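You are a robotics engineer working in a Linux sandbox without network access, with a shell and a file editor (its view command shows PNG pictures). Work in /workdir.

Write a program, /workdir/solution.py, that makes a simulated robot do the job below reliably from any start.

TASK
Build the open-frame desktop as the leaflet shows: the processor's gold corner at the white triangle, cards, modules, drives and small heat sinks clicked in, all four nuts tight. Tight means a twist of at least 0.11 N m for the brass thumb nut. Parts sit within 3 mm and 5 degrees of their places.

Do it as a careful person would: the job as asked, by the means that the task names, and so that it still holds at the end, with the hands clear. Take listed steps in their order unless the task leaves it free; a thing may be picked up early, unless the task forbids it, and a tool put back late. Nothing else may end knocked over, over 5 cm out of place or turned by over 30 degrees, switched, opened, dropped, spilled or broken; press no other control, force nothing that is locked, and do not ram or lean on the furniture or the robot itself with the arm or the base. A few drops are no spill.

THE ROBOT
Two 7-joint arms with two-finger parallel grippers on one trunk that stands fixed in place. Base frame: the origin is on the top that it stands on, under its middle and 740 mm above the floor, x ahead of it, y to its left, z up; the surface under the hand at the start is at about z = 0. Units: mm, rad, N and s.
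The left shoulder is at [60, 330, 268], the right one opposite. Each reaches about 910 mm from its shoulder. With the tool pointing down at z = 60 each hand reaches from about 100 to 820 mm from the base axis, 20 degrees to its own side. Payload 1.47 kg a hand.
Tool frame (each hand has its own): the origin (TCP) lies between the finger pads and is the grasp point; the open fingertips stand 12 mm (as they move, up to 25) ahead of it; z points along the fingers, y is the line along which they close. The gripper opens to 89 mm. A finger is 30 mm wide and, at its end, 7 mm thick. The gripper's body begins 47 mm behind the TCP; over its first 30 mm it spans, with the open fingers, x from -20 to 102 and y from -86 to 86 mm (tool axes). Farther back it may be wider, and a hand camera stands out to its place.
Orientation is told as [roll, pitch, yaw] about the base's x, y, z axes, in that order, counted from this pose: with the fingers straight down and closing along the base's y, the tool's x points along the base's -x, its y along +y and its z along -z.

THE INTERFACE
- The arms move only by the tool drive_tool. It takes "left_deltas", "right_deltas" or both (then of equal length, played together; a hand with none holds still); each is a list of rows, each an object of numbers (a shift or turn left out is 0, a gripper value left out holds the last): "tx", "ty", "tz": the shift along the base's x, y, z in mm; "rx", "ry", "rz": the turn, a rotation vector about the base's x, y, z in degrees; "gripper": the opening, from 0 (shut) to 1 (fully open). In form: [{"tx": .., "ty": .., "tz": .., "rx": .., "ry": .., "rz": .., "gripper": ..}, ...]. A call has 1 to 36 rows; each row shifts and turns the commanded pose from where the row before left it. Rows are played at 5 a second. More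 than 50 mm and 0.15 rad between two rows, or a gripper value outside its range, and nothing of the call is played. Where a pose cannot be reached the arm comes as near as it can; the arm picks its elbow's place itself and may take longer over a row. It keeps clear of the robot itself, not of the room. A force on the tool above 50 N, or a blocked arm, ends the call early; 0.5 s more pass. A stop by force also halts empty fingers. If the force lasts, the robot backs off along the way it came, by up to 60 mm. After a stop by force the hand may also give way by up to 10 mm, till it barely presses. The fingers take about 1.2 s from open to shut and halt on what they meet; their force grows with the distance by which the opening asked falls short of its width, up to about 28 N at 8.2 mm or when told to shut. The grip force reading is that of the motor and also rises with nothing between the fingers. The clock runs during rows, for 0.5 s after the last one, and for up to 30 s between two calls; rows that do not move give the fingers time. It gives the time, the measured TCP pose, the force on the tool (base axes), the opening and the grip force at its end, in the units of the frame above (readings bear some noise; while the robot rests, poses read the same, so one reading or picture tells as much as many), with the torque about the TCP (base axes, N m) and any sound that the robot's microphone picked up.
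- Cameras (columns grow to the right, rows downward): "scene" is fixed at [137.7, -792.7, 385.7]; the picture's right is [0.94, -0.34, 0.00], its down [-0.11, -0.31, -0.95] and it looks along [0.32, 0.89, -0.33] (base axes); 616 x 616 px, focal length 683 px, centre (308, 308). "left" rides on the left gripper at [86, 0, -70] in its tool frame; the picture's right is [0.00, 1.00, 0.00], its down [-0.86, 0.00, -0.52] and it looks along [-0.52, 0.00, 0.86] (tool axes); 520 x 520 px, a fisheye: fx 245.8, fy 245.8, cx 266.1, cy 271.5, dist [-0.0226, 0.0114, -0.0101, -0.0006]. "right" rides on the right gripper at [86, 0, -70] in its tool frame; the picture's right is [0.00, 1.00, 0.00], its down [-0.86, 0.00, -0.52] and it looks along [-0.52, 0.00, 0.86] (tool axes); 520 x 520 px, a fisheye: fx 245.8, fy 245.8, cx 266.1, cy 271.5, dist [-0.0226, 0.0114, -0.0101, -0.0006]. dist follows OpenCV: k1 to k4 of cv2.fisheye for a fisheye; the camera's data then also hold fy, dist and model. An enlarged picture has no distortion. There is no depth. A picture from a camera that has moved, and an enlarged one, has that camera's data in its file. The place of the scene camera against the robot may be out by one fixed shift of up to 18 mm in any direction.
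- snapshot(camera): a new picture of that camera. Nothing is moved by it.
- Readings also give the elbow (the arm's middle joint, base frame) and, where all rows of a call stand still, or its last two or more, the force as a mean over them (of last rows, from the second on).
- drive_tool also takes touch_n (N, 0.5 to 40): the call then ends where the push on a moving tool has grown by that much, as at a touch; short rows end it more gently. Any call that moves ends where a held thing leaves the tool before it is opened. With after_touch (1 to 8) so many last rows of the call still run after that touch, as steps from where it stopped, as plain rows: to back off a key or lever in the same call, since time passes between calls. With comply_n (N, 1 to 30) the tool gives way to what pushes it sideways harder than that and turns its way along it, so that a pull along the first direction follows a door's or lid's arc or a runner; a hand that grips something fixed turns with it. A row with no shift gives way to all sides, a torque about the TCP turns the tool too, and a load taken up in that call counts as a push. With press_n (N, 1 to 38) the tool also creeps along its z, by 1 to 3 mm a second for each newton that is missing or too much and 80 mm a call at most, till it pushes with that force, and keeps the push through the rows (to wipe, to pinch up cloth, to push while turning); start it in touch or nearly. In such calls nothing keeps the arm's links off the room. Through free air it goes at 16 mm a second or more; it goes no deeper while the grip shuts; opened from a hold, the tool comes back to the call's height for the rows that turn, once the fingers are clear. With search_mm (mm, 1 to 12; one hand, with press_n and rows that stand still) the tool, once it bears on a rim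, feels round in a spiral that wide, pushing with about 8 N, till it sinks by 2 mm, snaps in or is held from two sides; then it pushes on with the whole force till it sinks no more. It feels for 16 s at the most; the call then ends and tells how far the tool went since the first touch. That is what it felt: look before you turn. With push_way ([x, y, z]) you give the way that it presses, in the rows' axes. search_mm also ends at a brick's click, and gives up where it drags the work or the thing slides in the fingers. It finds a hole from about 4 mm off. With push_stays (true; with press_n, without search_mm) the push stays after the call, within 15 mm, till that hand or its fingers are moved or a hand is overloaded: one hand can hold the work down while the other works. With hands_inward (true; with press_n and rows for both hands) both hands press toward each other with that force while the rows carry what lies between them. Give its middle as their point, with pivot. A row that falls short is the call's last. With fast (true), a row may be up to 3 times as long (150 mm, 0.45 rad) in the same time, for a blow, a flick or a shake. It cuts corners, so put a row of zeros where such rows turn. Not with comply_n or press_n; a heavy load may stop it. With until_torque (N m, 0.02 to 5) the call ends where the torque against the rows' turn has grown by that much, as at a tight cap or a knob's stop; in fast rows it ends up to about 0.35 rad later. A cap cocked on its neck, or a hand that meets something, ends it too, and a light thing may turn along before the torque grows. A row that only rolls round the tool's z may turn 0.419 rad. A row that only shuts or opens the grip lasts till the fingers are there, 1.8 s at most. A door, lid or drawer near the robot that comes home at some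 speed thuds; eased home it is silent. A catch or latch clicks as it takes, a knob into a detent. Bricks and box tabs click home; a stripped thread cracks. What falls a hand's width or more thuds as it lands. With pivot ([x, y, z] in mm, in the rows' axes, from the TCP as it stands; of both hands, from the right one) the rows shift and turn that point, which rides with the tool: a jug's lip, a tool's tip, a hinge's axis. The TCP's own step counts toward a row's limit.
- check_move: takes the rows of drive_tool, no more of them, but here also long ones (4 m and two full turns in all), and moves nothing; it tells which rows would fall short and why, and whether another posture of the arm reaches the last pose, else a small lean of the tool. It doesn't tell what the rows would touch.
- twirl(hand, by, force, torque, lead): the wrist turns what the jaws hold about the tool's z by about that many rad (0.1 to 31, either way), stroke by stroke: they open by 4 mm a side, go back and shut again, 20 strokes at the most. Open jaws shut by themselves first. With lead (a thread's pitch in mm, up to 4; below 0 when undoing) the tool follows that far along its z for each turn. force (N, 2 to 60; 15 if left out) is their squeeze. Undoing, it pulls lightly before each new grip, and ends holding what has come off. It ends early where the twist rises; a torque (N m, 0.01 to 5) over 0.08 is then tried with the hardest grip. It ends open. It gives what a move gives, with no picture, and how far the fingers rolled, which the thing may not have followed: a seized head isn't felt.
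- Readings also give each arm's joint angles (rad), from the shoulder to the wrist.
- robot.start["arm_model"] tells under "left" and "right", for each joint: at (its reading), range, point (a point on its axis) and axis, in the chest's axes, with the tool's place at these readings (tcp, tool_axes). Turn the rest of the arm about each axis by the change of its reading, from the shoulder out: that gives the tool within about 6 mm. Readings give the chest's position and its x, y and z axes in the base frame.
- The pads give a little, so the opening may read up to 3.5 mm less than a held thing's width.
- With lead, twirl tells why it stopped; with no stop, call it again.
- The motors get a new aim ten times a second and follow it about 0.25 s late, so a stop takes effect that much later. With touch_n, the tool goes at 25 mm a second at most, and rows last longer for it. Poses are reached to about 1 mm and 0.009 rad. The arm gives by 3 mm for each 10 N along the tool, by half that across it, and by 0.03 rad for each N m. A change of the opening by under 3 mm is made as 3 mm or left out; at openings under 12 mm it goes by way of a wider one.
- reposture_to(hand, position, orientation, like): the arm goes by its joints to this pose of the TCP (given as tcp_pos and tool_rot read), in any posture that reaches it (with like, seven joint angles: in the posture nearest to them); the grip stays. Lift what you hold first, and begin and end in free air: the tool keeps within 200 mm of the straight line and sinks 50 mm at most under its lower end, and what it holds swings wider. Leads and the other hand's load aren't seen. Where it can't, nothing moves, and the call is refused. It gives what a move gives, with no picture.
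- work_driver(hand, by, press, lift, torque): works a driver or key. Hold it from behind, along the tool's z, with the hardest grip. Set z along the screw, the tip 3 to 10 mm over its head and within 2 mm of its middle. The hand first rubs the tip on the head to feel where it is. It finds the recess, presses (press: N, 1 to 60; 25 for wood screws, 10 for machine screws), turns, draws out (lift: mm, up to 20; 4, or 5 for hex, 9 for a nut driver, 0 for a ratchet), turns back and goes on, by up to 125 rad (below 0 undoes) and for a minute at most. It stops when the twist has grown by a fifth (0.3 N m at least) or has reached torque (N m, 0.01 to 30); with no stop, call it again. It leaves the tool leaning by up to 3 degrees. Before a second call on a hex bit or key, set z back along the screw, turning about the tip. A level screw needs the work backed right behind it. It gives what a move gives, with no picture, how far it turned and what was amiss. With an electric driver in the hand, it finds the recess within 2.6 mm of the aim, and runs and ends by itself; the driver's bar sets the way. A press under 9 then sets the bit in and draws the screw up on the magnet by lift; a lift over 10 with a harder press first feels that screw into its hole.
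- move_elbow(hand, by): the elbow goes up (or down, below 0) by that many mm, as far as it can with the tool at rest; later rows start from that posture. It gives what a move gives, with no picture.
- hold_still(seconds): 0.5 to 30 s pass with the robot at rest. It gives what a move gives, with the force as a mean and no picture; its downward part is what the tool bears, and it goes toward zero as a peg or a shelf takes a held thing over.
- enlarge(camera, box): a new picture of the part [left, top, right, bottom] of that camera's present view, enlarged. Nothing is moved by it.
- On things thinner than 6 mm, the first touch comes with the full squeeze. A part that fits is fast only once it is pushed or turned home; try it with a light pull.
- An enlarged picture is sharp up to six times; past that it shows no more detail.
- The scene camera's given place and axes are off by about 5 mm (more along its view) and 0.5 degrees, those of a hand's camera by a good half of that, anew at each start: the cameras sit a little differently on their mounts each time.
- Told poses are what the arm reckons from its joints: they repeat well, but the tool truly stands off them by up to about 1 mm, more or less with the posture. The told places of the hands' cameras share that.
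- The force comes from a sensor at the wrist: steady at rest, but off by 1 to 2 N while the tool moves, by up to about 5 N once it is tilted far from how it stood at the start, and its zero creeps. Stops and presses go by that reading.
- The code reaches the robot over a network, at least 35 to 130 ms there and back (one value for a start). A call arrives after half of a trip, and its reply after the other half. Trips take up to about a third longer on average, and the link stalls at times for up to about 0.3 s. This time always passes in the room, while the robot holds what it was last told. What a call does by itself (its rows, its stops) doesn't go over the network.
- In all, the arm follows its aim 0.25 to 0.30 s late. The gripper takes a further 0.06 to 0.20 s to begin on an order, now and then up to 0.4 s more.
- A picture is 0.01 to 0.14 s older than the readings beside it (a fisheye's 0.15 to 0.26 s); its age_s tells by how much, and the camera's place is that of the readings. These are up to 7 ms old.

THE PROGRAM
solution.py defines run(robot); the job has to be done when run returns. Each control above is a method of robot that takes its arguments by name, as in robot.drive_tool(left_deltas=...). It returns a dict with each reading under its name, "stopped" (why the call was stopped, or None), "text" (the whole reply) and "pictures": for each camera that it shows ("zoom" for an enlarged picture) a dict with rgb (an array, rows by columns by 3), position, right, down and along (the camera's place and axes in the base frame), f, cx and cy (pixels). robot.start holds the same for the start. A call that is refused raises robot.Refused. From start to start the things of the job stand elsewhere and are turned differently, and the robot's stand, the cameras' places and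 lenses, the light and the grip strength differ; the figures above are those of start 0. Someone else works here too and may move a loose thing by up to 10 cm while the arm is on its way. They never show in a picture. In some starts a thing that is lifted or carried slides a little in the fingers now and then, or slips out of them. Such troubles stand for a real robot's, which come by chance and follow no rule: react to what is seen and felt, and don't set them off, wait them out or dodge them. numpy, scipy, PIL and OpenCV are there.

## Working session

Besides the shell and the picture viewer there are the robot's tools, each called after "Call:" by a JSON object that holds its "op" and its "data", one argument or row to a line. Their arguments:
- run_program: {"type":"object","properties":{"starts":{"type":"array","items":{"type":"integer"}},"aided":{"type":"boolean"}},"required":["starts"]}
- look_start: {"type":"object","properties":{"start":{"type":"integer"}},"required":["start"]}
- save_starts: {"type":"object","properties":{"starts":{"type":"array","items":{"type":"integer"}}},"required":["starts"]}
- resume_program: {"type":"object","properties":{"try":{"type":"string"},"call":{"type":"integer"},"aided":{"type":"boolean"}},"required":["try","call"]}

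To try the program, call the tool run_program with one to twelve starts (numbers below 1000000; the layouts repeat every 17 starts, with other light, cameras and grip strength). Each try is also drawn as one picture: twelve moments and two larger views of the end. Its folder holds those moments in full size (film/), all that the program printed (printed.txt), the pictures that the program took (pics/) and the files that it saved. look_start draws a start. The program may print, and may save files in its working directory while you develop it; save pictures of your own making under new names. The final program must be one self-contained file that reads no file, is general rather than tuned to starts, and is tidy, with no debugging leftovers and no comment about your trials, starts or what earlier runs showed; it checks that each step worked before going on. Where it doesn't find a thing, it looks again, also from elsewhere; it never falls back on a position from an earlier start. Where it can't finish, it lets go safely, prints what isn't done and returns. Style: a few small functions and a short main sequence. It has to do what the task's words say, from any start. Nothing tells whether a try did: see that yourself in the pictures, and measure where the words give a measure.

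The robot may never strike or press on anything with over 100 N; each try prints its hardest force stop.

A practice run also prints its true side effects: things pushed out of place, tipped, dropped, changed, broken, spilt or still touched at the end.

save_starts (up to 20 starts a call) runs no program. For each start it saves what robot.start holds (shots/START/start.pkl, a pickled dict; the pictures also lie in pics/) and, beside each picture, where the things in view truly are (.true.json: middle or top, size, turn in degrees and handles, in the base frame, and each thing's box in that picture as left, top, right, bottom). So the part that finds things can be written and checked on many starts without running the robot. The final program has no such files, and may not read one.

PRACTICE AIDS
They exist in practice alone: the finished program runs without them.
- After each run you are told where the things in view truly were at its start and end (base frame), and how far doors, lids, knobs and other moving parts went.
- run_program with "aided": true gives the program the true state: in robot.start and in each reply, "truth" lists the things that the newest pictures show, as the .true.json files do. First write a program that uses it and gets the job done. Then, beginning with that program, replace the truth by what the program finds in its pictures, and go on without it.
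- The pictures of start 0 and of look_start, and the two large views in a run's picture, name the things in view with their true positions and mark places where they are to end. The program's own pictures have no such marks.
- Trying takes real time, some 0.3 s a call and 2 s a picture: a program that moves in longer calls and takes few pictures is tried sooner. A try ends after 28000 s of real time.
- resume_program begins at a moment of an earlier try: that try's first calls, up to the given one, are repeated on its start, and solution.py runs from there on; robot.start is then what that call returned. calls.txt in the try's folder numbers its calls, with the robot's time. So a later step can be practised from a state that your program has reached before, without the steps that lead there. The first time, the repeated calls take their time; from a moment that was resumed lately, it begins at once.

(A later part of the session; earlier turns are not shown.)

View /workdir/v/a.png

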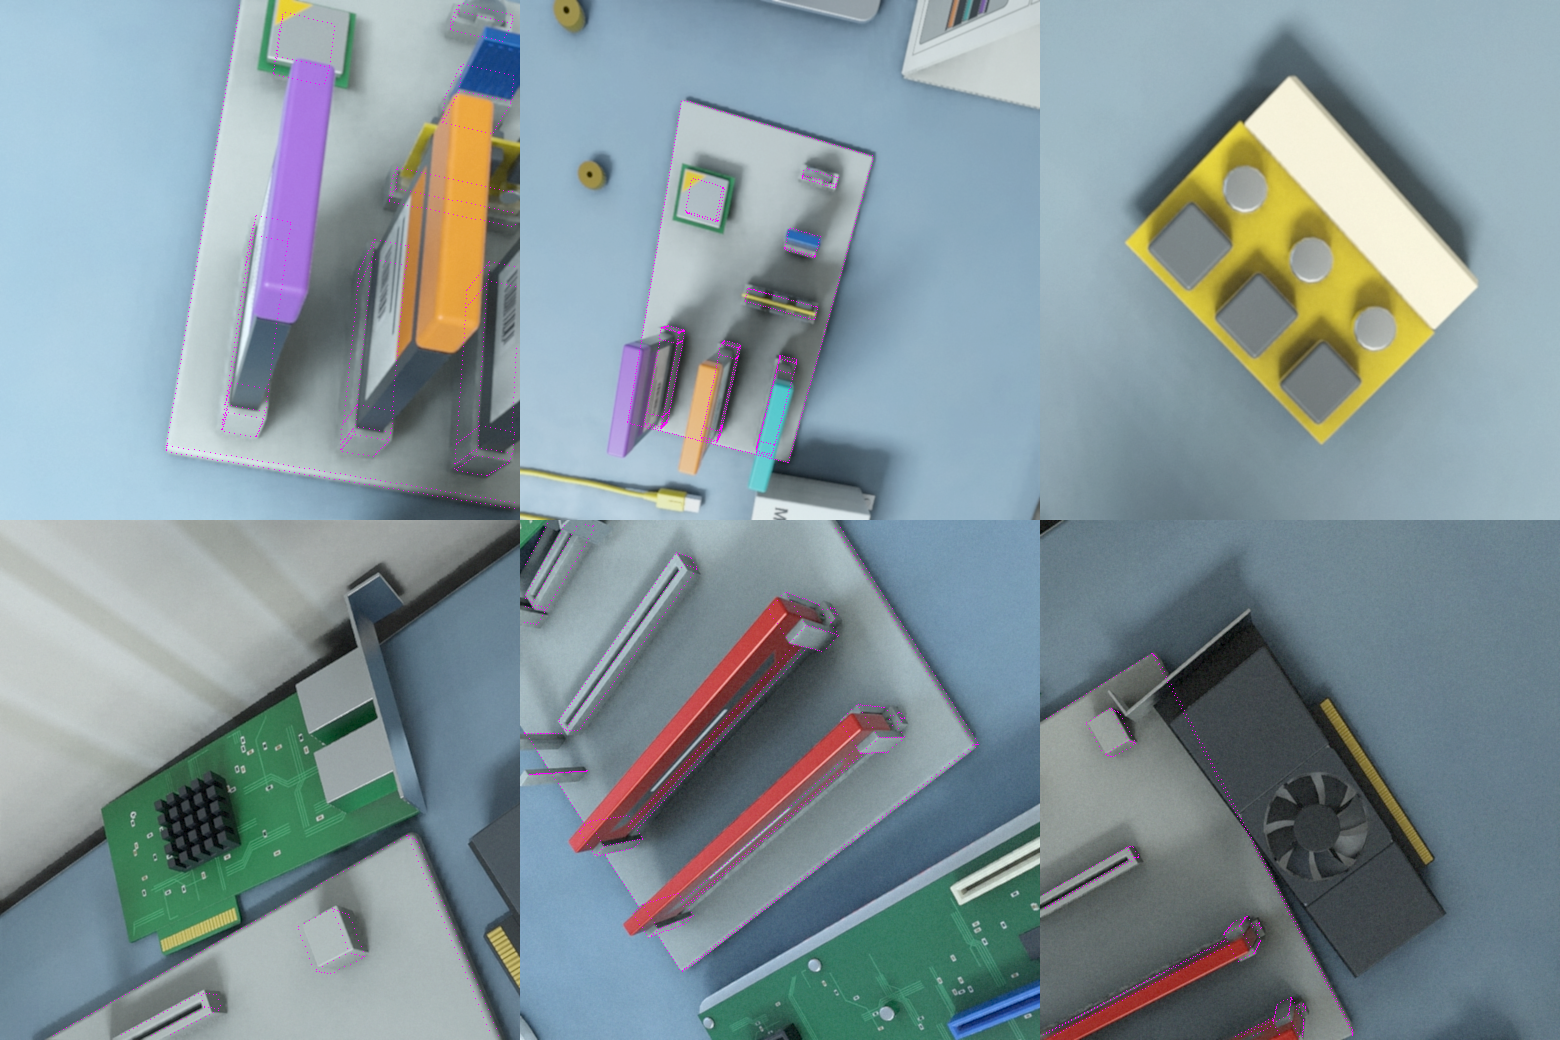

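```bash
cd /workdir; ls; wc -l src/*; cat build.py; cat src/a_geometry.py src/b_shapes.py
```

```text
G.pkl
G_COOLER.pkl
G_DRIVE.pkl
G_FAN.pkl
G_FLASH.pkl
G_GRAPHICS.pkl
G_MEMORY.pkl
G_NETWORK.pkl
G_POWER.pkl
G_PROCESSOR.pkl
G_REGULATOR_SINK.pkl
__pycache__
ba.py
ba0.0.pkl
ba0.5.pkl
build.py
core.py
data
dev.py
exp.py
kin0.py
lib0.py
mounts.pkl
o1.txt
o2.txt
pics
runs
shots
solution.py
src
start0
t.py
t1.py
t2.py
t3.py
t4.py
tab.py
util.py
v
  135 src/a_geometry.py
  103 src/b_shapes.py
  327 src/c_vision.py
  107 src/d_arm.py
  135 src/e_robot.py
   94 src/f_models.py
   78 src/g_parts.py
  979 total
import glob,sys,re
def text(f):
    s=open(f).read()
    s=re.sub(r'^#[<>].*\n','',s,flags=re.M)
    return re.sub(r'\bP\((-?[\d.]+)\)',lambda m:'%g'%(round(float(m.group(1)),1)+0),s).strip('\n')
core='\n\n\n'.join(text(f) for f in sorted(glob.glob('/workdir/src/[a-z]_*.py')))+'\n'
open('/workdir/core.py','w').write(core)
if len(sys.argv)>1:
    open('/workdir/solution.py','w').write(core+''.join('\n\n'+open(f).read() for f in sys.argv[1:] if f!='final'))
"""Builds the open-frame desktop with two arms, their hand cameras and a box model of every part.

Units are mm, rad and N. Poses are 4 x 4 matrices, often stacked; "a_in_b" is the pose of a in the axes of b.
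"""
import copy
import itertools
from dataclasses import dataclass, field
from functools import cached_property, lru_cache

import cv2
import numpy as np
from scipy.spatial import ConvexHull
from scipy.spatial.transform import Rotation

RNG = np.random.default_rng(0)
X, Y, Z = np.eye(3)
DEG = np.pi / 180


class Trouble(Exception):
    """A step that did not work."""


# ---------------------------------------------------------------- geometry

def unit(v):
    return v / np.maximum(np.linalg.norm(v, axis=-1, keepdims=True), 1e-9)


def pose(shift=(0, 0, 0), turn=(0, 0, 0)):
    """Pose from a shift and a rotation vector."""
    shift, turn = np.broadcast_arrays(np.asarray(shift, float), np.asarray(turn, float))
    out = np.zeros(shift.shape[:-1] + (4, 4))
    out[..., :3, :3] = Rotation.from_rotvec(turn.reshape(-1, 3).copy()).as_matrix().reshape(shift.shape + (3,))
    out[..., :3, 3], out[..., 3, 3] = shift, 1
    return out


def pose_of_axes(origin, x, y, z):
    return np.vstack([np.column_stack([x, y, z, origin]), [0, 0, 0, 1]]).astype(float)


def inv(poses):
    return np.linalg.inv(poses)


def turn_of(poses):
    return Rotation.from_matrix(poses[..., :3, :3].reshape(-1, 3, 3)).as_rotvec().reshape(poses.shape[:-2] + (3,))


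def turned(poses, vectors):
    return vectors @ np.swapaxes(poses[..., :3, :3], -1, -2)


def placed(poses, points):
    return turned(poses, points) + (poses[..., None, :3, 3] if np.ndim(points) > 1 else poses[..., :3, 3])


def nudged(poses, steps):
    """Poses shifted along and turned about the outer axes, each about its own origin."""
    out = pose(turn=steps[..., 3:]) @ poses
    out[..., :3, 3] = poses[..., :3, 3] + steps[..., :3]
    return out


def step_between(start, goal):
    """The step by which nudged takes start to goal."""
    return np.concatenate([goal[..., :3, 3] - start[..., :3, 3], turn_of(goal @ inv(start))], -1)


def raised(poses, height):
    return pose(height * Z) @ poses


def backed(tools, distance):
    return tools @ pose(-distance * Z)


@dataclass
class Boxes:
    """Rounded boxes: the poses of their middles (..., n, 4, 4), half sizes (n, 3) and rounding radii (n)."""
    poses: np.ndarray
    half: np.ndarray
    radius: np.ndarray

    @staticmethod
    def of(rows):
        """From rows of x0, x1, y0, y1, z0, z1 and, if wanted, a radius that is added all round."""
        rows = np.array([tuple(row) + (0,) * (7 - len(row)) for row in rows], float).reshape(-1, 7)
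        low, high = rows[:, 0:6:2], rows[:, 1:6:2]
        return Boxes(pose((low + high) / 2), np.abs(high - low) / 2, rows[:, 6])

    def at(self, poses):
        return Boxes(poses[..., None, :, :] @ self.poses, self.half, self.radius)

    def __add__(self, other):
        stack = np.broadcast_shapes(self.poses.shape[:-3], other.poses.shape[:-3])
        poses = [np.broadcast_to(b.poses, stack + b.poses.shape[-3:]) for b in (self, other)]
        return Boxes(np.concatenate(poses, -3), np.vstack([self.half, other.half]), np.r_[self.radius, other.radius])

    def __getitem__(self, which):
        return Boxes(self.poses[..., which, :, :], self.half[which], self.radius[which])

    def extent(self):
        return np.einsum("...nij,nj->...ni", np.abs(self.poses[..., :3, :3]), self.half) + self.radius[:, None]

    def clearance(self, other, limit=30.0):
        """The least gap to the other boxes, up to limit, for each set in the stack; below 0 they overlap."""
        stack = np.broadcast_shapes(self.poses.shape[:-3], other.poses.shape[:-3])
        a, b, a_extent, b_extent = (np.broadcast_to(v, stack + v.shape[-n:]).reshape((-1,) + v.shape[-n:]) for v, n in
                                    ((self.poses, 3), (other.poses, 3), (self.extent(), 2), (other.extent(), 2)))
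        near = True
        for k in range(3):
            near = near & (np.abs(a[:, :, None, k, 3] - b[:, None, :, k, 3])
                           < a_extent[:, :, None, k] + b_extent[:, None, :, k] + limit)
        s, i, j = np.nonzero(near)
        gaps = np.full(len(a), float(limit))
        np.minimum.at(gaps, s, box_gap(a[s, i], self.half[i], b[s, j], other.half[j]) - self.radius[i] - other.radius[j])
        return gaps.reshape(stack)


def box_gap(a, a_half, b, b_half):
    """The widest gap between paired boxes along their separating axes."""
    b_axes = np.swapaxes(b[:, :3, :3], 1, 2) @ a[:, :3, :3]
    offset = np.einsum("ni,nij->nj", b[:, :3, 3] - a[:, :3, 3], a[:, :3, :3])
    a_axes = np.broadcast_to(np.eye(3), b_axes.shape)
    near_b = offset
    for _ in range(2):
        near_a = np.clip(near_b, -a_half, a_half)
        along_b = np.clip(np.einsum("nij,nj->ni", b_axes, near_a - offset), -b_half, b_half)
        near_b = offset + np.einsum("ni,nij->nj", along_b, b_axes)
    crossed = np.cross(a_axes[:, :, None], b_axes[:, None]).reshape(-1, 9, 3)
    axes = unit(np.concatenate([a_axes, b_axes, crossed, (near_b - near_a)[:, None]], 1) + 1e-7)
    reach = np.abs(axes) @ a_half[..., None] + np.abs(axes @ np.swapaxes(b_axes, 1, 2)) @ b_half[..., None]
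    return (np.abs(axes @ offset[..., None]) - reach)[..., 0].max(1, initial=-np.inf)
# ---------------------------------------------------------------- shapes

# Colours as they show beside the table's blue: red, green, blue, then how far hue and brightness may differ.
COLOURS = {"table": (105, 135, 165, 0.07, 0.35), "grey": (150, 160, 165, 0.08, 0.35), "black": (32, 36, 44, 0.11, 0.45),
           "white": (215, 220, 220, 0.09, 0.3), "dark": (50, 56, 66, 0.09, 0.5), "green": (32, 105, 58, 0.17, 0.45),
           "gold": (190, 160, 55, 0.2, 0.5), "brass": (140, 110, 25, 0.2, 0.5), "yellow": (145, 130, 30, 0.2, 0.5),
           "red": (160, 30, 26, 0.25, 0.5), "blue": (25, 80, 185, 0.2, 0.5), "orange": (235, 140, 50, 0.16, 0.4),
           "teal": (45, 175, 180, 0.18, 0.4), "purple": (140, 75, 195, 0.16, 0.4), "metal": (110, 120, 125, 0.6, 1.0)}
PALETTE = np.array(list(COLOURS.values()))


def prism(colour, outline, low, high, axis=2):
    """A convex outline drawn out along an axis: its colour and its two rings of corners."""
    return colour, np.array([np.roll(np.c_[outline, np.full(len(outline), h)], axis + 1, 1) for h in (low, high)], float)


def box(colour, x0, x1, y0, y1, z0, z1):
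    return prism(colour, [(x0, y0), (x1, y0), (x1, y1), (x0, y1)], z0, z1)


def block(colour, x, y, x_size, y_size, z0, z1):
    return box(colour, x - x_size / 2, x + x_size / 2, y - y_size / 2, y + y_size / 2, z0, z1)


def rod(colour, u, v, radius, low, high, axis=2):
    angles = np.arange(16) * np.pi / 8
    return prism(colour, 1.01 * radius * np.c_[np.cos(angles), np.sin(angles)] + (u, v), low, high, axis)


def moved(solids, place):
    return [(colour, placed(place, rings)) for colour, rings in solids]


def bounds(solids):
    """Boxes round the solids, but for mere markings."""
    return Boxes.of(np.c_[rings.min((0, 1)), rings.max((0, 1))].ravel() for _, rings in solids
                    if np.ptp(rings, axis=(0, 1)).min() > 0.6)


class Shape:
    """Convex solids, with points spread over their edges and faces."""

    def __init__(self, solids):
        self.solids = solids
        self.corners = np.vstack([rings.reshape(-1, 3) for _, rings in solids])
        self.low, self.high = self.corners.min(0), self.corners.max(0)
        self.middle, self.radius = (self.low + self.high) / 2, np.linalg.norm(self.high - self.low) / 2
        self.faces, self.first_faces, colours = [], [], []
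        for colour, (low, high) in solids:
            self.first_faces.append(len(self.faces))
            self.faces += [low, high] + list(np.stack([low, np.roll(low, 1, 0), np.roll(high, 1, 0), high], 1))
            colours += [list(COLOURS).index(colour)] * (len(low) + 2)
        self.colours = np.array(colours)
        self.owners = np.searchsorted(self.first_faces, np.arange(len(colours)), "right") - 1
        normals = unit(np.array([np.cross(face[1] - face[0], face[2] - face[0]) for face in self.faces]))
        middles = np.array([face.mean(0) for face in self.faces])
        outward = middles - np.array([rings.mean((0, 1)) for _, rings in solids])[self.owners]
        self.normals = normals * np.sign((normals * outward).sum(1))[:, None]
        self.offsets = (self.normals * middles).sum(1)

    def depth_inside(self, points):
        return -np.maximum.reduceat(points @ self.normals.T - self.offsets, self.first_faces, 1).min(1)

    @cached_property
    def edges(self):
        """Points on the edges, and the edges' directions."""
        ends = np.concatenate([np.stack(pair, 1) for _, (low, high) in self.solids for pair in
                               ((low, np.roll(low, 1, 0)), (high, np.roll(high, 1, 0)), (low, high))])
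        shares = np.concatenate([np.repeat((1, 1, 4 / max(4, len(low))), len(low)) for _, (low, _) in self.solids])
        lengths = np.linalg.norm(ends[:, 1] - ends[:, 0], axis=1) * shares
        marks = np.arange(0.3, lengths.sum(), max(np.sqrt(self.radius) / 6, lengths.sum() / 6000))
        which = np.searchsorted(np.cumsum(lengths), marks)
        along = unit(ends[which, 1] - ends[which, 0])
        points = ends[which, 1] - along * ((np.cumsum(lengths)[which] - marks) / shares[which])[:, None]
        free = self.depth_inside(points) < 0.02
        return points[free], along[free]

    @cached_property
    def skin(self):
        """Points spread evenly over the open surface, and the faces that they lie on."""
        fans = [(k, face[0], face[i], face[i + 1]) for k, face in enumerate(self.faces) for i in range(1, len(face) - 1)]
        faces, a, b, c = (np.array(column) for column in zip(*fans))
        areas = np.linalg.norm(np.cross(b - a, c - a), axis=1)
        which = RNG.choice(len(fans), 2500, p=areas / areas.sum())
        points = (RNG.dirichlet((1, 1, 1), len(which))[..., None] * np.stack([a, b, c], 1)[which]).sum(1)
        free = np.all([self.depth_inside(points + lift * self.normals[faces[which]]) < 0 for lift in (0.3, 2.5)], 0)
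        return points[free], faces[which][free]

    def cast(self, origin, rays):
        """How far rays from the origin go till they meet the shape, and the faces that they meet."""
        depths, faces = np.full(len(rays), np.inf), np.zeros(len(rays), int)
        slabs = (np.array([self.low, self.high])[:, None] - origin) / (rays + 1e-12)
        near = np.flatnonzero(slabs.min(0).max(1) <= slabs.max(0).min(1) + 0.01)
        if len(near):
            rates = self.normals.astype(np.float32) @ rays[near].T.astype(np.float32) + np.float32(1e-12)
            steps = (self.offsets - self.normals @ origin).astype(np.float32)[:, None] / rates
            entries = np.where(rates < 0, steps, np.float32(-1))
            entry = np.maximum.reduceat(entries, self.first_faces)
            leave = np.minimum.reduceat(np.where(rates > 0, steps, np.float32(1e9)), self.first_faces)
            entry[(entry > leave) | (entry < 0)] = np.inf
            depths[near] = entry.min(0)
            faces[near] = ((entries == entry.min(0)) & (self.owners[:, None] == entry.argmin(0))).argmax(0)
        return depths, faces
```

```bash
cd /workdir; cat src/c_vision.py
```

```text
# ---------------------------------------------------------------- pictures

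CAMERA_IN_TOOL = pose((86, 0, -70), -31.1 * DEG * Y) @ pose(turn=np.pi / 2 * Z)
STEPS = np.arange(-14, 15)  # where a picture is read across an expected edge


def pixels_of(lens, points):
    """Where points, given in a camera's axes, show in its picture."""
    if "dist" in lens:
        off_axis = np.linalg.norm(points[..., :2], axis=-1, keepdims=True)
        angle = np.arctan2(off_axis, points[..., 2:])
        flat = unit(points[..., :2]) * angle * np.polyval(np.r_[lens["dist"][::-1], 1], angle ** 2)
    else:
        flat = points[..., :2] / np.maximum(points[..., 2:], 1e-3)
    return flat * lens["f"] + [lens["cx"] - 0.5, lens["cy"] - 0.5]


def tones(rgb):
    """Two measures of hue and one of brightness."""
    red, green, blue = np.moveaxis(np.log(np.maximum(rgb, 0) + 18), -1, 0)
    return np.stack([red - green, blue - green, (red + green + blue) / 3], -1)


def likeness(rgb, colours):
    """How like the palette's colours the given ones are, from 0 to 1."""
    offset = (tones(rgb) - tones(PALETTE[:, :3])[colours]) / PALETTE[:, [3, 3, 4]][colours]
    return np.exp(-(offset ** 2).sum(-1) / 2)


class View:
    """A picture with the pose of its camera and the things that ride with it."""

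    def __init__(self, picture, mount=None, gains=np.ones(3), riders=()):
        self.rgb, self.mount, self.riders = picture["rgb"], np.eye(4) if mount is None else mount, list(riders)
        self.lens = {key: picture[key] for key in ("f", "cx", "cy", "dist") if key in picture}
        told = pose_of_axes(*(picture[key] for key in ("position", "right", "down", "along")))
        self.told = pose(told[:3, 3], turn_of(told))
        self.gains = self.balanced(gains)

    def balanced(self, gains):
        """The gains of red, green and blue that bring the table, where it shows, to its colour."""
        rows = int(np.clip(self.lens["cy"] + 0.3 * self.lens["f"], 100, len(self.rgb)))
        small = cv2.resize(self.rgb[:rows], (52, 52), interpolation=cv2.INTER_AREA).reshape(-1, 3).astype(float)
        small = small[(small.min(1) > 25) & (small.max(1) < 250)]
        for slack in (0.14, 0.1, 0.07):
            offset = (tones(small * gains) - tones(PALETTE[0, :3]))[:, :2]
            table = small[np.linalg.norm(offset, axis=1) < slack]
            if len(table) > 150:
                gains = PALETTE[0, :3] / np.median(table[table[:, 1] >= np.median(table[:, 1])], 0)
        return gains

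    @property
    def camera(self):
        return self.told @ self.mount

    def pixels(self, points):
        return pixels_of(self.lens, placed(inv(self.camera), points))

    def shows(self, points, border=3):
        pixels = self.pixels(points)
        return ((pixels > border) & (pixels < len(self.rgb) - 1 - border)).all(-1)

    def rays(self, pixels):
        flat = (pixels - [self.lens["cx"] - 0.5, self.lens["cy"] - 0.5]) / self.lens["f"]
        if "dist" in self.lens:
            angles = np.linspace(0, 1.5, 100)
            bent = angles * np.polyval(np.r_[self.lens["dist"][::-1], 1], angles ** 2)
            flat = unit(flat) * np.tan(np.interp(np.linalg.norm(flat, axis=1, keepdims=True), bent, angles))
        return turned(self.camera, unit(np.c_[flat, np.ones(len(flat))]))

    def colours(self, pixels, blur=0.7):
        """The balanced colours at a table of pixels."""
        image = cv2.GaussianBlur(self.rgb.astype(np.float32), (0, 0), blur)
        pixels = pixels.astype(np.float32)
        return cv2.remap(image, pixels[..., 0], pixels[..., 1], cv2.INTER_LINEAR, borderMode=cv2.BORDER_REPLICATE) * self.gains

    def hits(self, rays, things):
        """The depth, colour and normal of what the rays meet first among (shape, pose) pairs."""
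        depths, colours, normals = np.full(len(rays), 1e4), np.full(len(rays), -1), np.zeros((len(rays), 3))
        for shape, place in list(things) + self.riders:
            depth, faces = shape.cast(placed(inv(place), self.camera[:3, 3]), rays @ place[:3, :3])
            nearer = depth < depths
            depths[nearer], colours[nearer] = depth[nearer], shape.colours[faces[nearer]]
            normals[nearer] = turned(place, shape.normals[faces[nearer]])
        return depths, colours, normals

    def sees(self, points, things):
        seen = self.shows(points)
        sight = points[seen] - self.camera[:3, 3]
        seen[seen] = self.hits(unit(sight), things)[0] > np.linalg.norm(sight, axis=1) - 0.3
        return seen


@dataclass
class Trace:
    """Points on the edges that a view should show, and the edges that its picture has across each of them."""
    points: np.ndarray
    across: np.ndarray  # in pixels per step
    weights: np.ndarray
    places: np.ndarray  # in steps
    strengths: np.ndarray


def trace(view, shape, place, others, grain, limit):
    """Reads the picture across the shape's edges, in steps of about grain mm."""
    things = [(shape, place)] + others
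    points, along = placed(place, shape.edges[0]), turned(place, shape.edges[1])
    chosen = RNG.permutation(np.flatnonzero(view.shows(points)))[:3 * limit]
    chosen = chosen[view.sees(points[chosen], things)]
    points, along = points[chosen], along[chosen]
    pixels = view.pixels(points)
    tangents = view.pixels(points + 0.01 * along) - pixels
    scale = view.lens["f"] / np.linalg.norm(placed(place, shape.middle) - view.camera[:3, 3])
    weights = np.minimum(1, np.linalg.norm(tangents, axis=1) * 100 / scale)
    tangents = unit(tangents)
    across = tangents[:, ::-1] * [1, -1]
    (depth_a, colour_a, normal_a), (depth_b, colour_b, normal_b) = (
        view.hits(view.rays(pixels + side * across), things) for side in (-0.8, 0.8))
    crease, jump = (normal_a * normal_b).sum(1) < 0.8, np.abs(depth_a - depth_b) > 4
    weights *= np.where(colour_a != colour_b, 1, 0.4 * (crease | jump))
    kept = np.flatnonzero(weights > 0.1)[:limit]
    if len(kept) == 0:
        return None
    step = max(0.6, grain * scale)
    line = pixels[kept, None] + step * STEPS[:, None] * across[kept, None]
    rgb = view.colours(np.vstack([line + 1.5 * step * k * tangents[kept, None] for k in (-1, 0, 1)]), 0.8 * step)
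    rgb = rgb.reshape(3, len(kept), -1, 3).mean(0)
    slope = np.linalg.norm(np.gradient(rgb, axis=1), axis=2)
    before, here, after = slope[:, 1:-3], slope[:, 2:-2], slope[:, 3:-1]
    places = STEPS[2:-2] + np.clip((after - before) / (2 * np.maximum(2 * here - before - after, 1e-6)), -0.5, 0.5)
    contrast = np.linalg.norm(rgb[:, 4:] - rgb[:, :-4], axis=2) / (25 + (rgb[:, 4:] + rgb[:, :-4]).mean(2) / 2)
    strengths = (here >= before) * (here > after) * contrast ** 2 / (contrast ** 2 + 0.2 ** 2)
    for colour, side in ((colour_a[kept, None], rgb[:, :-4]), (colour_b[kept, None], rgb[:, 4:])):
        strengths *= np.where(colour < 0, 1, 0.45 + 0.55 * likeness(side, colour) ** 0.25)
    return Trace(points[kept], across[kept] / step, weights[kept], places, strengths)


def align(rates, traces, offset, tries):
    """The change, in standard deviations, that lays the traces' points on edges; and the share that then lies on one."""
    weights, places, strengths = (np.concatenate([getattr(t, key) for t in traces]) for key in ("weights", "places", "strengths"))
    change = np.zeros(rates.shape[1])
    nearness = strengths @ np.exp(-np.subtract.outer(STEPS[2:-2], STEPS) ** 2 / 3) / (1 + strengths.sum(1, keepdims=True) / 8)
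    reach = np.minimum(1, 5 / np.sqrt((rates ** 2).mean(0) + 1e-9))
    for width in (1, 0.5, 0.3, 0.15) if tries else ():
        changes = change + width * reach * RNG.normal(size=(tries, len(change))) * (np.arange(tries) > 0)[:, None]
        steps = np.clip(np.rint(changes @ rates.T), STEPS[0], STEPS[-1]).astype(int) - STEPS[0]
        scores = nearness[np.arange(len(weights)), steps] @ weights / weights.sum()
        change = changes[np.argmax(scores - 0.002 * ((changes + offset) ** 2).sum(1))]
    for width in (2, 1.6, 1.3, 1.1, 1, 1, 1, 1):
        pull = strengths * np.exp(-((places - (rates @ change)[:, None]) / width) ** 2 / 2)
        trust = weights * pull.sum(1) / (pull.sum(1) + 0.25) * min(1, 100 / weights.sum())
        aims = (pull * places).sum(1) / (pull.sum(1) + 1e-9)
        change = np.linalg.solve(rates.T * trust @ rates + np.eye(len(change)), rates.T @ (trust * aims) - offset)
    return change, weights @ np.minimum(1, 1.6 * pull.sum(1)) / weights.sum()


def colour_match(shape, place, views, others):
    """The share of the shape's visible surface that has its colour in the views."""
    points, faces = (values[:500] for values in shape.skin)
    points, match, total = placed(place, points), 0, 1e-9
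    for view in views:
        seen = view.sees(points, [(shape, place)] + others)
        if seen.any():
            facing = np.abs((turned(place, shape.normals[faces[seen]]) * unit(points[seen] - view.camera[:3, 3])).sum(1))
            match += facing @ likeness(view.colours(view.pixels(points[seen])[None])[0], shape.colours[faces[seen]]) ** 0.25
            total += facing.sum()
    return match / total


def fit(shape, guess, views, spread, others=(), axes=np.eye(4), mount_spread=np.zeros(6), finest=0.0):
    """Lays the shape's edges on those in the views. Gives its pose and how well it fits, from 0 to 1.

    spread tells how far the guess may be out, along and about the given axes. Each view may be a little out too;
    with a mount_spread the mount that the views share is corrected in place.
    """
    others, basis = list(others), np.kron(np.eye(2), axes[:3, :3]) * spread
    centred, mount = guess @ pose(shape.middle), views[0].mount.copy()
    slack = 0.0015 if len(views) > 1 else 0
    views = [copy.copy(view) for view in views]
    told = [view.told for view in views]

    def arranged(state):
        if np.any(mount_spread):
            views[0].mount[:] = mount @ nudged(np.eye(4), state[6:12] * mount_spread)
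        for view, was, slip in zip(views, told, state[12:].reshape(-1, 2)):
            view.told = was @ pose(turn=np.r_[slip * slack, 0])
        return nudged(centred, basis @ state[:6]) @ pose(-shape.middle)

    state, support = np.zeros(12 + 2 * len(views)), 0
    grain = (np.max(spread[:3]) + np.max(spread[3:]) * shape.radius / 2 + np.max(mount_spread)) / 6
    pixel = min(np.linalg.norm(centred[:3, 3] - view.camera[:3, 3]) / view.lens["f"] for view in views)
    finest = max(finest, 0.6 * pixel, 0.12)
    grains = np.geomspace(max(grain, finest), finest, 2 + int(np.log2(max(grain / finest, 1))))
    for grain in grains:
        place, traces, rates = arranged(state), [], []
        for k, view in enumerate(views):
            found = trace(view, shape, place, others, grain, 250 if grain > finest else 700)
            if found is not None:
                local = placed(inv(view.camera), found.points)
                slopes = np.stack([pixels_of(view.lens, local + 0.01 * axis) - pixels_of(view.lens, local) for axis in np.eye(3)], 1)
                slopes = 100 * (slopes * found.across[:, None]).sum(2)
                outer, of_camera = turned(view.camera, slopes), -np.c_[slopes, np.cross(local, slopes)]
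                rate = np.zeros((len(local), len(state)))
                rate[:, :6] = np.c_[outer, np.cross(found.points - placed(place, shape.middle), outer)] @ basis
                rate[:, 6:12], rate[:, 12 + 2 * k:14 + 2 * k] = of_camera * mount_spread, of_camera[:, 3:5] * slack
                traces.append(found)
                rates.append(rate)
        if sum(found.weights.sum() for found in traces) < 8:
            return guess, 0.0
        change, support = align(np.vstack(rates), traces, state, 300 if grain > finest else 0)
        state += change
    place = arranged(state)
    return place, support * colour_match(shape, place, views, others)


def clue_maps(view, shape, known):
    """Half-size maps of how much each pixel speaks for each of the shape's colours and, last, for an edge."""
    rgb = cv2.pyrDown(view.rgb).astype(np.float32) * view.gains
    maps = np.zeros((len(PALETTE) + 1,) + rgb.shape[:2], np.float32)
    for colour in set(shape.colours):
        like = likeness(rgb, colour) ** 0.5
        maps[colour] = np.clip(np.log((like + 0.02) / (like.mean() + 0.05)), -1.5, 1.5)
    slope = np.linalg.norm(np.concatenate(np.gradient(np.log(rgb + 40), axis=(0, 1)), 2), axis=2)
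    edges = slope ** 2 / (slope ** 2 + 0.15 ** 2)
    maps[-1] = cv2.GaussianBlur(edges, (0, 0), 1) - 0.5 * cv2.GaussianBlur(edges, (0, 0), 6)
    grid = np.stack(np.meshgrid(*[np.arange(2.5, len(view.rgb), 6)] * 2), -1)
    taken = (view.hits(view.rays(grid.reshape(-1, 2)), known)[1] >= 0).reshape(grid.shape[:2])
    taken = cv2.resize(taken.astype(np.uint8), rgb.shape[:2])
    taken[[0, -1]] = taken[:, [0, -1]] = 1
    maps[:, taken > 0] = 0
    return maps


def clue_points(shape, rest):
    """Points on the faces and then on the edges that show from above in a rest, and the faces of the former."""
    def open_above(points):
        above = placed(inv(rest), 1e4 * Z)
        return shape.cast(above, unit(points - above))[0] > np.linalg.norm(points - above, axis=1) - 1

    (points, faces), edges = shape.skin, RNG.permutation(shape.edges[0])[:400]
    shown = np.flatnonzero(open_above(points + 2 * shape.normals[faces]))[:110]
    return np.vstack([points[shown], edges[open_above(edges)][:60]]).astype(np.float32), faces[shown]


def clue_scores(shape, points, faces, places, views, maps):
    """A quick, rough measure of how well the shape fits the views at each of many places."""
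    layers = np.r_[shape.colours[faces], np.full(len(points) - len(faces), -1)]
    scores, counts = np.zeros(len(places)), np.zeros(len(places))
    for view, layer_maps in zip(views, maps):
        shown = view.shows(placed(places, shape.middle), 20)
        in_camera = (inv(view.camera) @ places[shown]).astype(np.float32)
        pixels = np.clip(pixels_of(view.lens, placed(in_camera, points)) / 2 + 0.5, 0, layer_maps.shape[1] - 1).astype(int)
        clues = layer_maps[layers, pixels[..., 1], pixels[..., 0]]
        sight = np.einsum("nji,nj->ni", in_camera[:, :3, :3], unit(in_camera[:, :3, 3]))
        facing = np.maximum(0, -sight @ shape.normals[faces].T)
        scores[shown] += (clues[:, :len(faces)] * facing).sum(1) / (facing.sum(1) + 3) + 3 * clues[:, len(faces):].mean(1)
        counts += shown
    return scores / (counts + 0.1)


def likely_spots(shape, faces, views, maps, height, around, radius):
    """Many spots near around, most of them where the views show the shape's colours and edges."""
    shares = np.r_[np.bincount(shape.colours[faces], minlength=len(PALETTE)) / len(faces), 2]
    spots = np.c_[RNG.uniform(-radius, radius, (30000, 2)) + around[:2], np.full(30000, height)]
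    odds = np.full(len(spots), 1e-6)
    for view, layer_maps in zip(views, maps):
        size = 1 + shape.radius * view.lens["f"] / view.camera[2, 3] / 6
        likely = cv2.GaussianBlur(np.maximum(np.tensordot(shares, np.maximum(layer_maps, -0.3), 1), 0), (0, 0), size)
        shown = view.shows(spots)
        columns, rows = (view.pixels(spots[shown]) / 2).astype(int).T
        odds[shown] = np.maximum(odds[shown], likely[rows, columns] ** 2)
    return spots[RNG.choice(len(spots), 2500, p=odds / odds.sum()), :2]


def hunt(shape, rests, views, around, radius, known=(), under=(), lean=0.0, floors=(0, 0), count=1, spin=np.pi):
    """Searches the table near around for a shape that lies in one of its rests. Gives (pose, quality) pairs, the best first.

    known things hide what lies behind them, and the shape may lie on those under it, with its lowest corner between floors.
    """
    maps, hopes = [clue_maps(view, shape, known) for view in views], []
    corners = shape.corners[ConvexHull(shape.corners).vertices] - shape.middle

    def places_of(rest, states):
        places = pose(states[:, :3], states[:, 3:] * [1, 1, 0]) @ pose(turn=states[:, 3:] * Z) @ rest
        places[:, 2, 3] = np.clip(states[:, 2], *floors) - turned(places, corners)[..., 2].min(1)
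        return places @ pose(-shape.middle)

    for rest in rests:
        points, faces = clue_points(shape, rest)
        spots = likely_spots(shape, faces, views, maps, np.mean(floors) + np.ptp(turned(rest, corners)[:, 2]) / 2, around, radius)
        states = np.c_[spots, RNG.uniform((floors[0], -lean / 2, -lean / 2, -spin), (floors[1], lean / 2, lean / 2, spin), (len(spots), 4))]
        jitter = np.array([shape.radius / 6, shape.radius / 6, np.ptp(floors) / 2, lean / 2, lean / 2, spin / 12])
        for keep in (40, 20, 12, 8, 6, 4):
            scores = clue_scores(shape, points, faces, places_of(rest, states), views, maps)
            best = []
            while len(best) < keep + 2 * count and scores.max() > -99:
                best.append((scores.max(), states[scores.argmax()]))
                apart = states - best[-1][1]
                scores[(np.hypot(*apart.T[:2]) < shape.radius / 3) & ((np.cos(apart[:, 5]) > 0.85) | (count > 1))] = -99
            states = np.repeat([state for _, state in best], 30, 0)
            states += jitter * RNG.normal(size=states.shape) * (np.arange(len(states)) % 30 > 0)[:, None]
            jitter *= 0.65
        hopes += [(score, places_of(rest, state[None])[0]) for score, state in best]
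    hopes.sort(key=lambda hope: -hope[0])
    spread = np.array([2.5, 2.5, 0.3 + np.ptp(floors) / 4, 0.003 + lean / 3, 0.003 + lean / 3, 0.06])
    fits = [fit(shape, place, showing(views, placed(place, shape.middle)), spread, list(known) + list(under), finest=0.35)
            for score, place in hopes[:4 + 2 * count] if score > 0.5 * hopes[0][0]]
    return sorted(fits, key=lambda found: -found[1]) or [(hopes[0][1], 0.0)]


def showing(views, point):
    """The few views that show a point best."""
    ranked = sorted(views, key=lambda view: np.abs(view.pixels(point) - len(view.rgb) / 2).max())
    return ranked[:1] + [view for view in ranked[1:3] if view.shows(point, 20)]


def table_edge(views, axis, start):
    """How far beyond start the table's blue reaches along the base's x or y."""
    along, across = np.meshgrid(np.arange(start, 860.0), np.arange(250, 680, 5) if axis else np.arange(-350, 650, 8))
    points = np.stack([across, along, 0 * along] if axis else [along, across, 0 * along], -1)
    blue = np.zeros(along.shape, bool)
    for view in views:
        rgb = view.colours(view.pixels(points))
        blue |= view.shows(points) & (likeness(rgb * 135 / (rgb[..., 1:2] + 1), 0) > 0.1) & (rgb[..., 2] > 50)
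    share = np.convolve(blue.mean(0), np.ones(5) / 5, "same")
    drop = share[:-45] - np.lib.stride_tricks.sliding_window_view(share[6:], 40).max(1)
    return along[0, np.argmax(drop) + 3]
```

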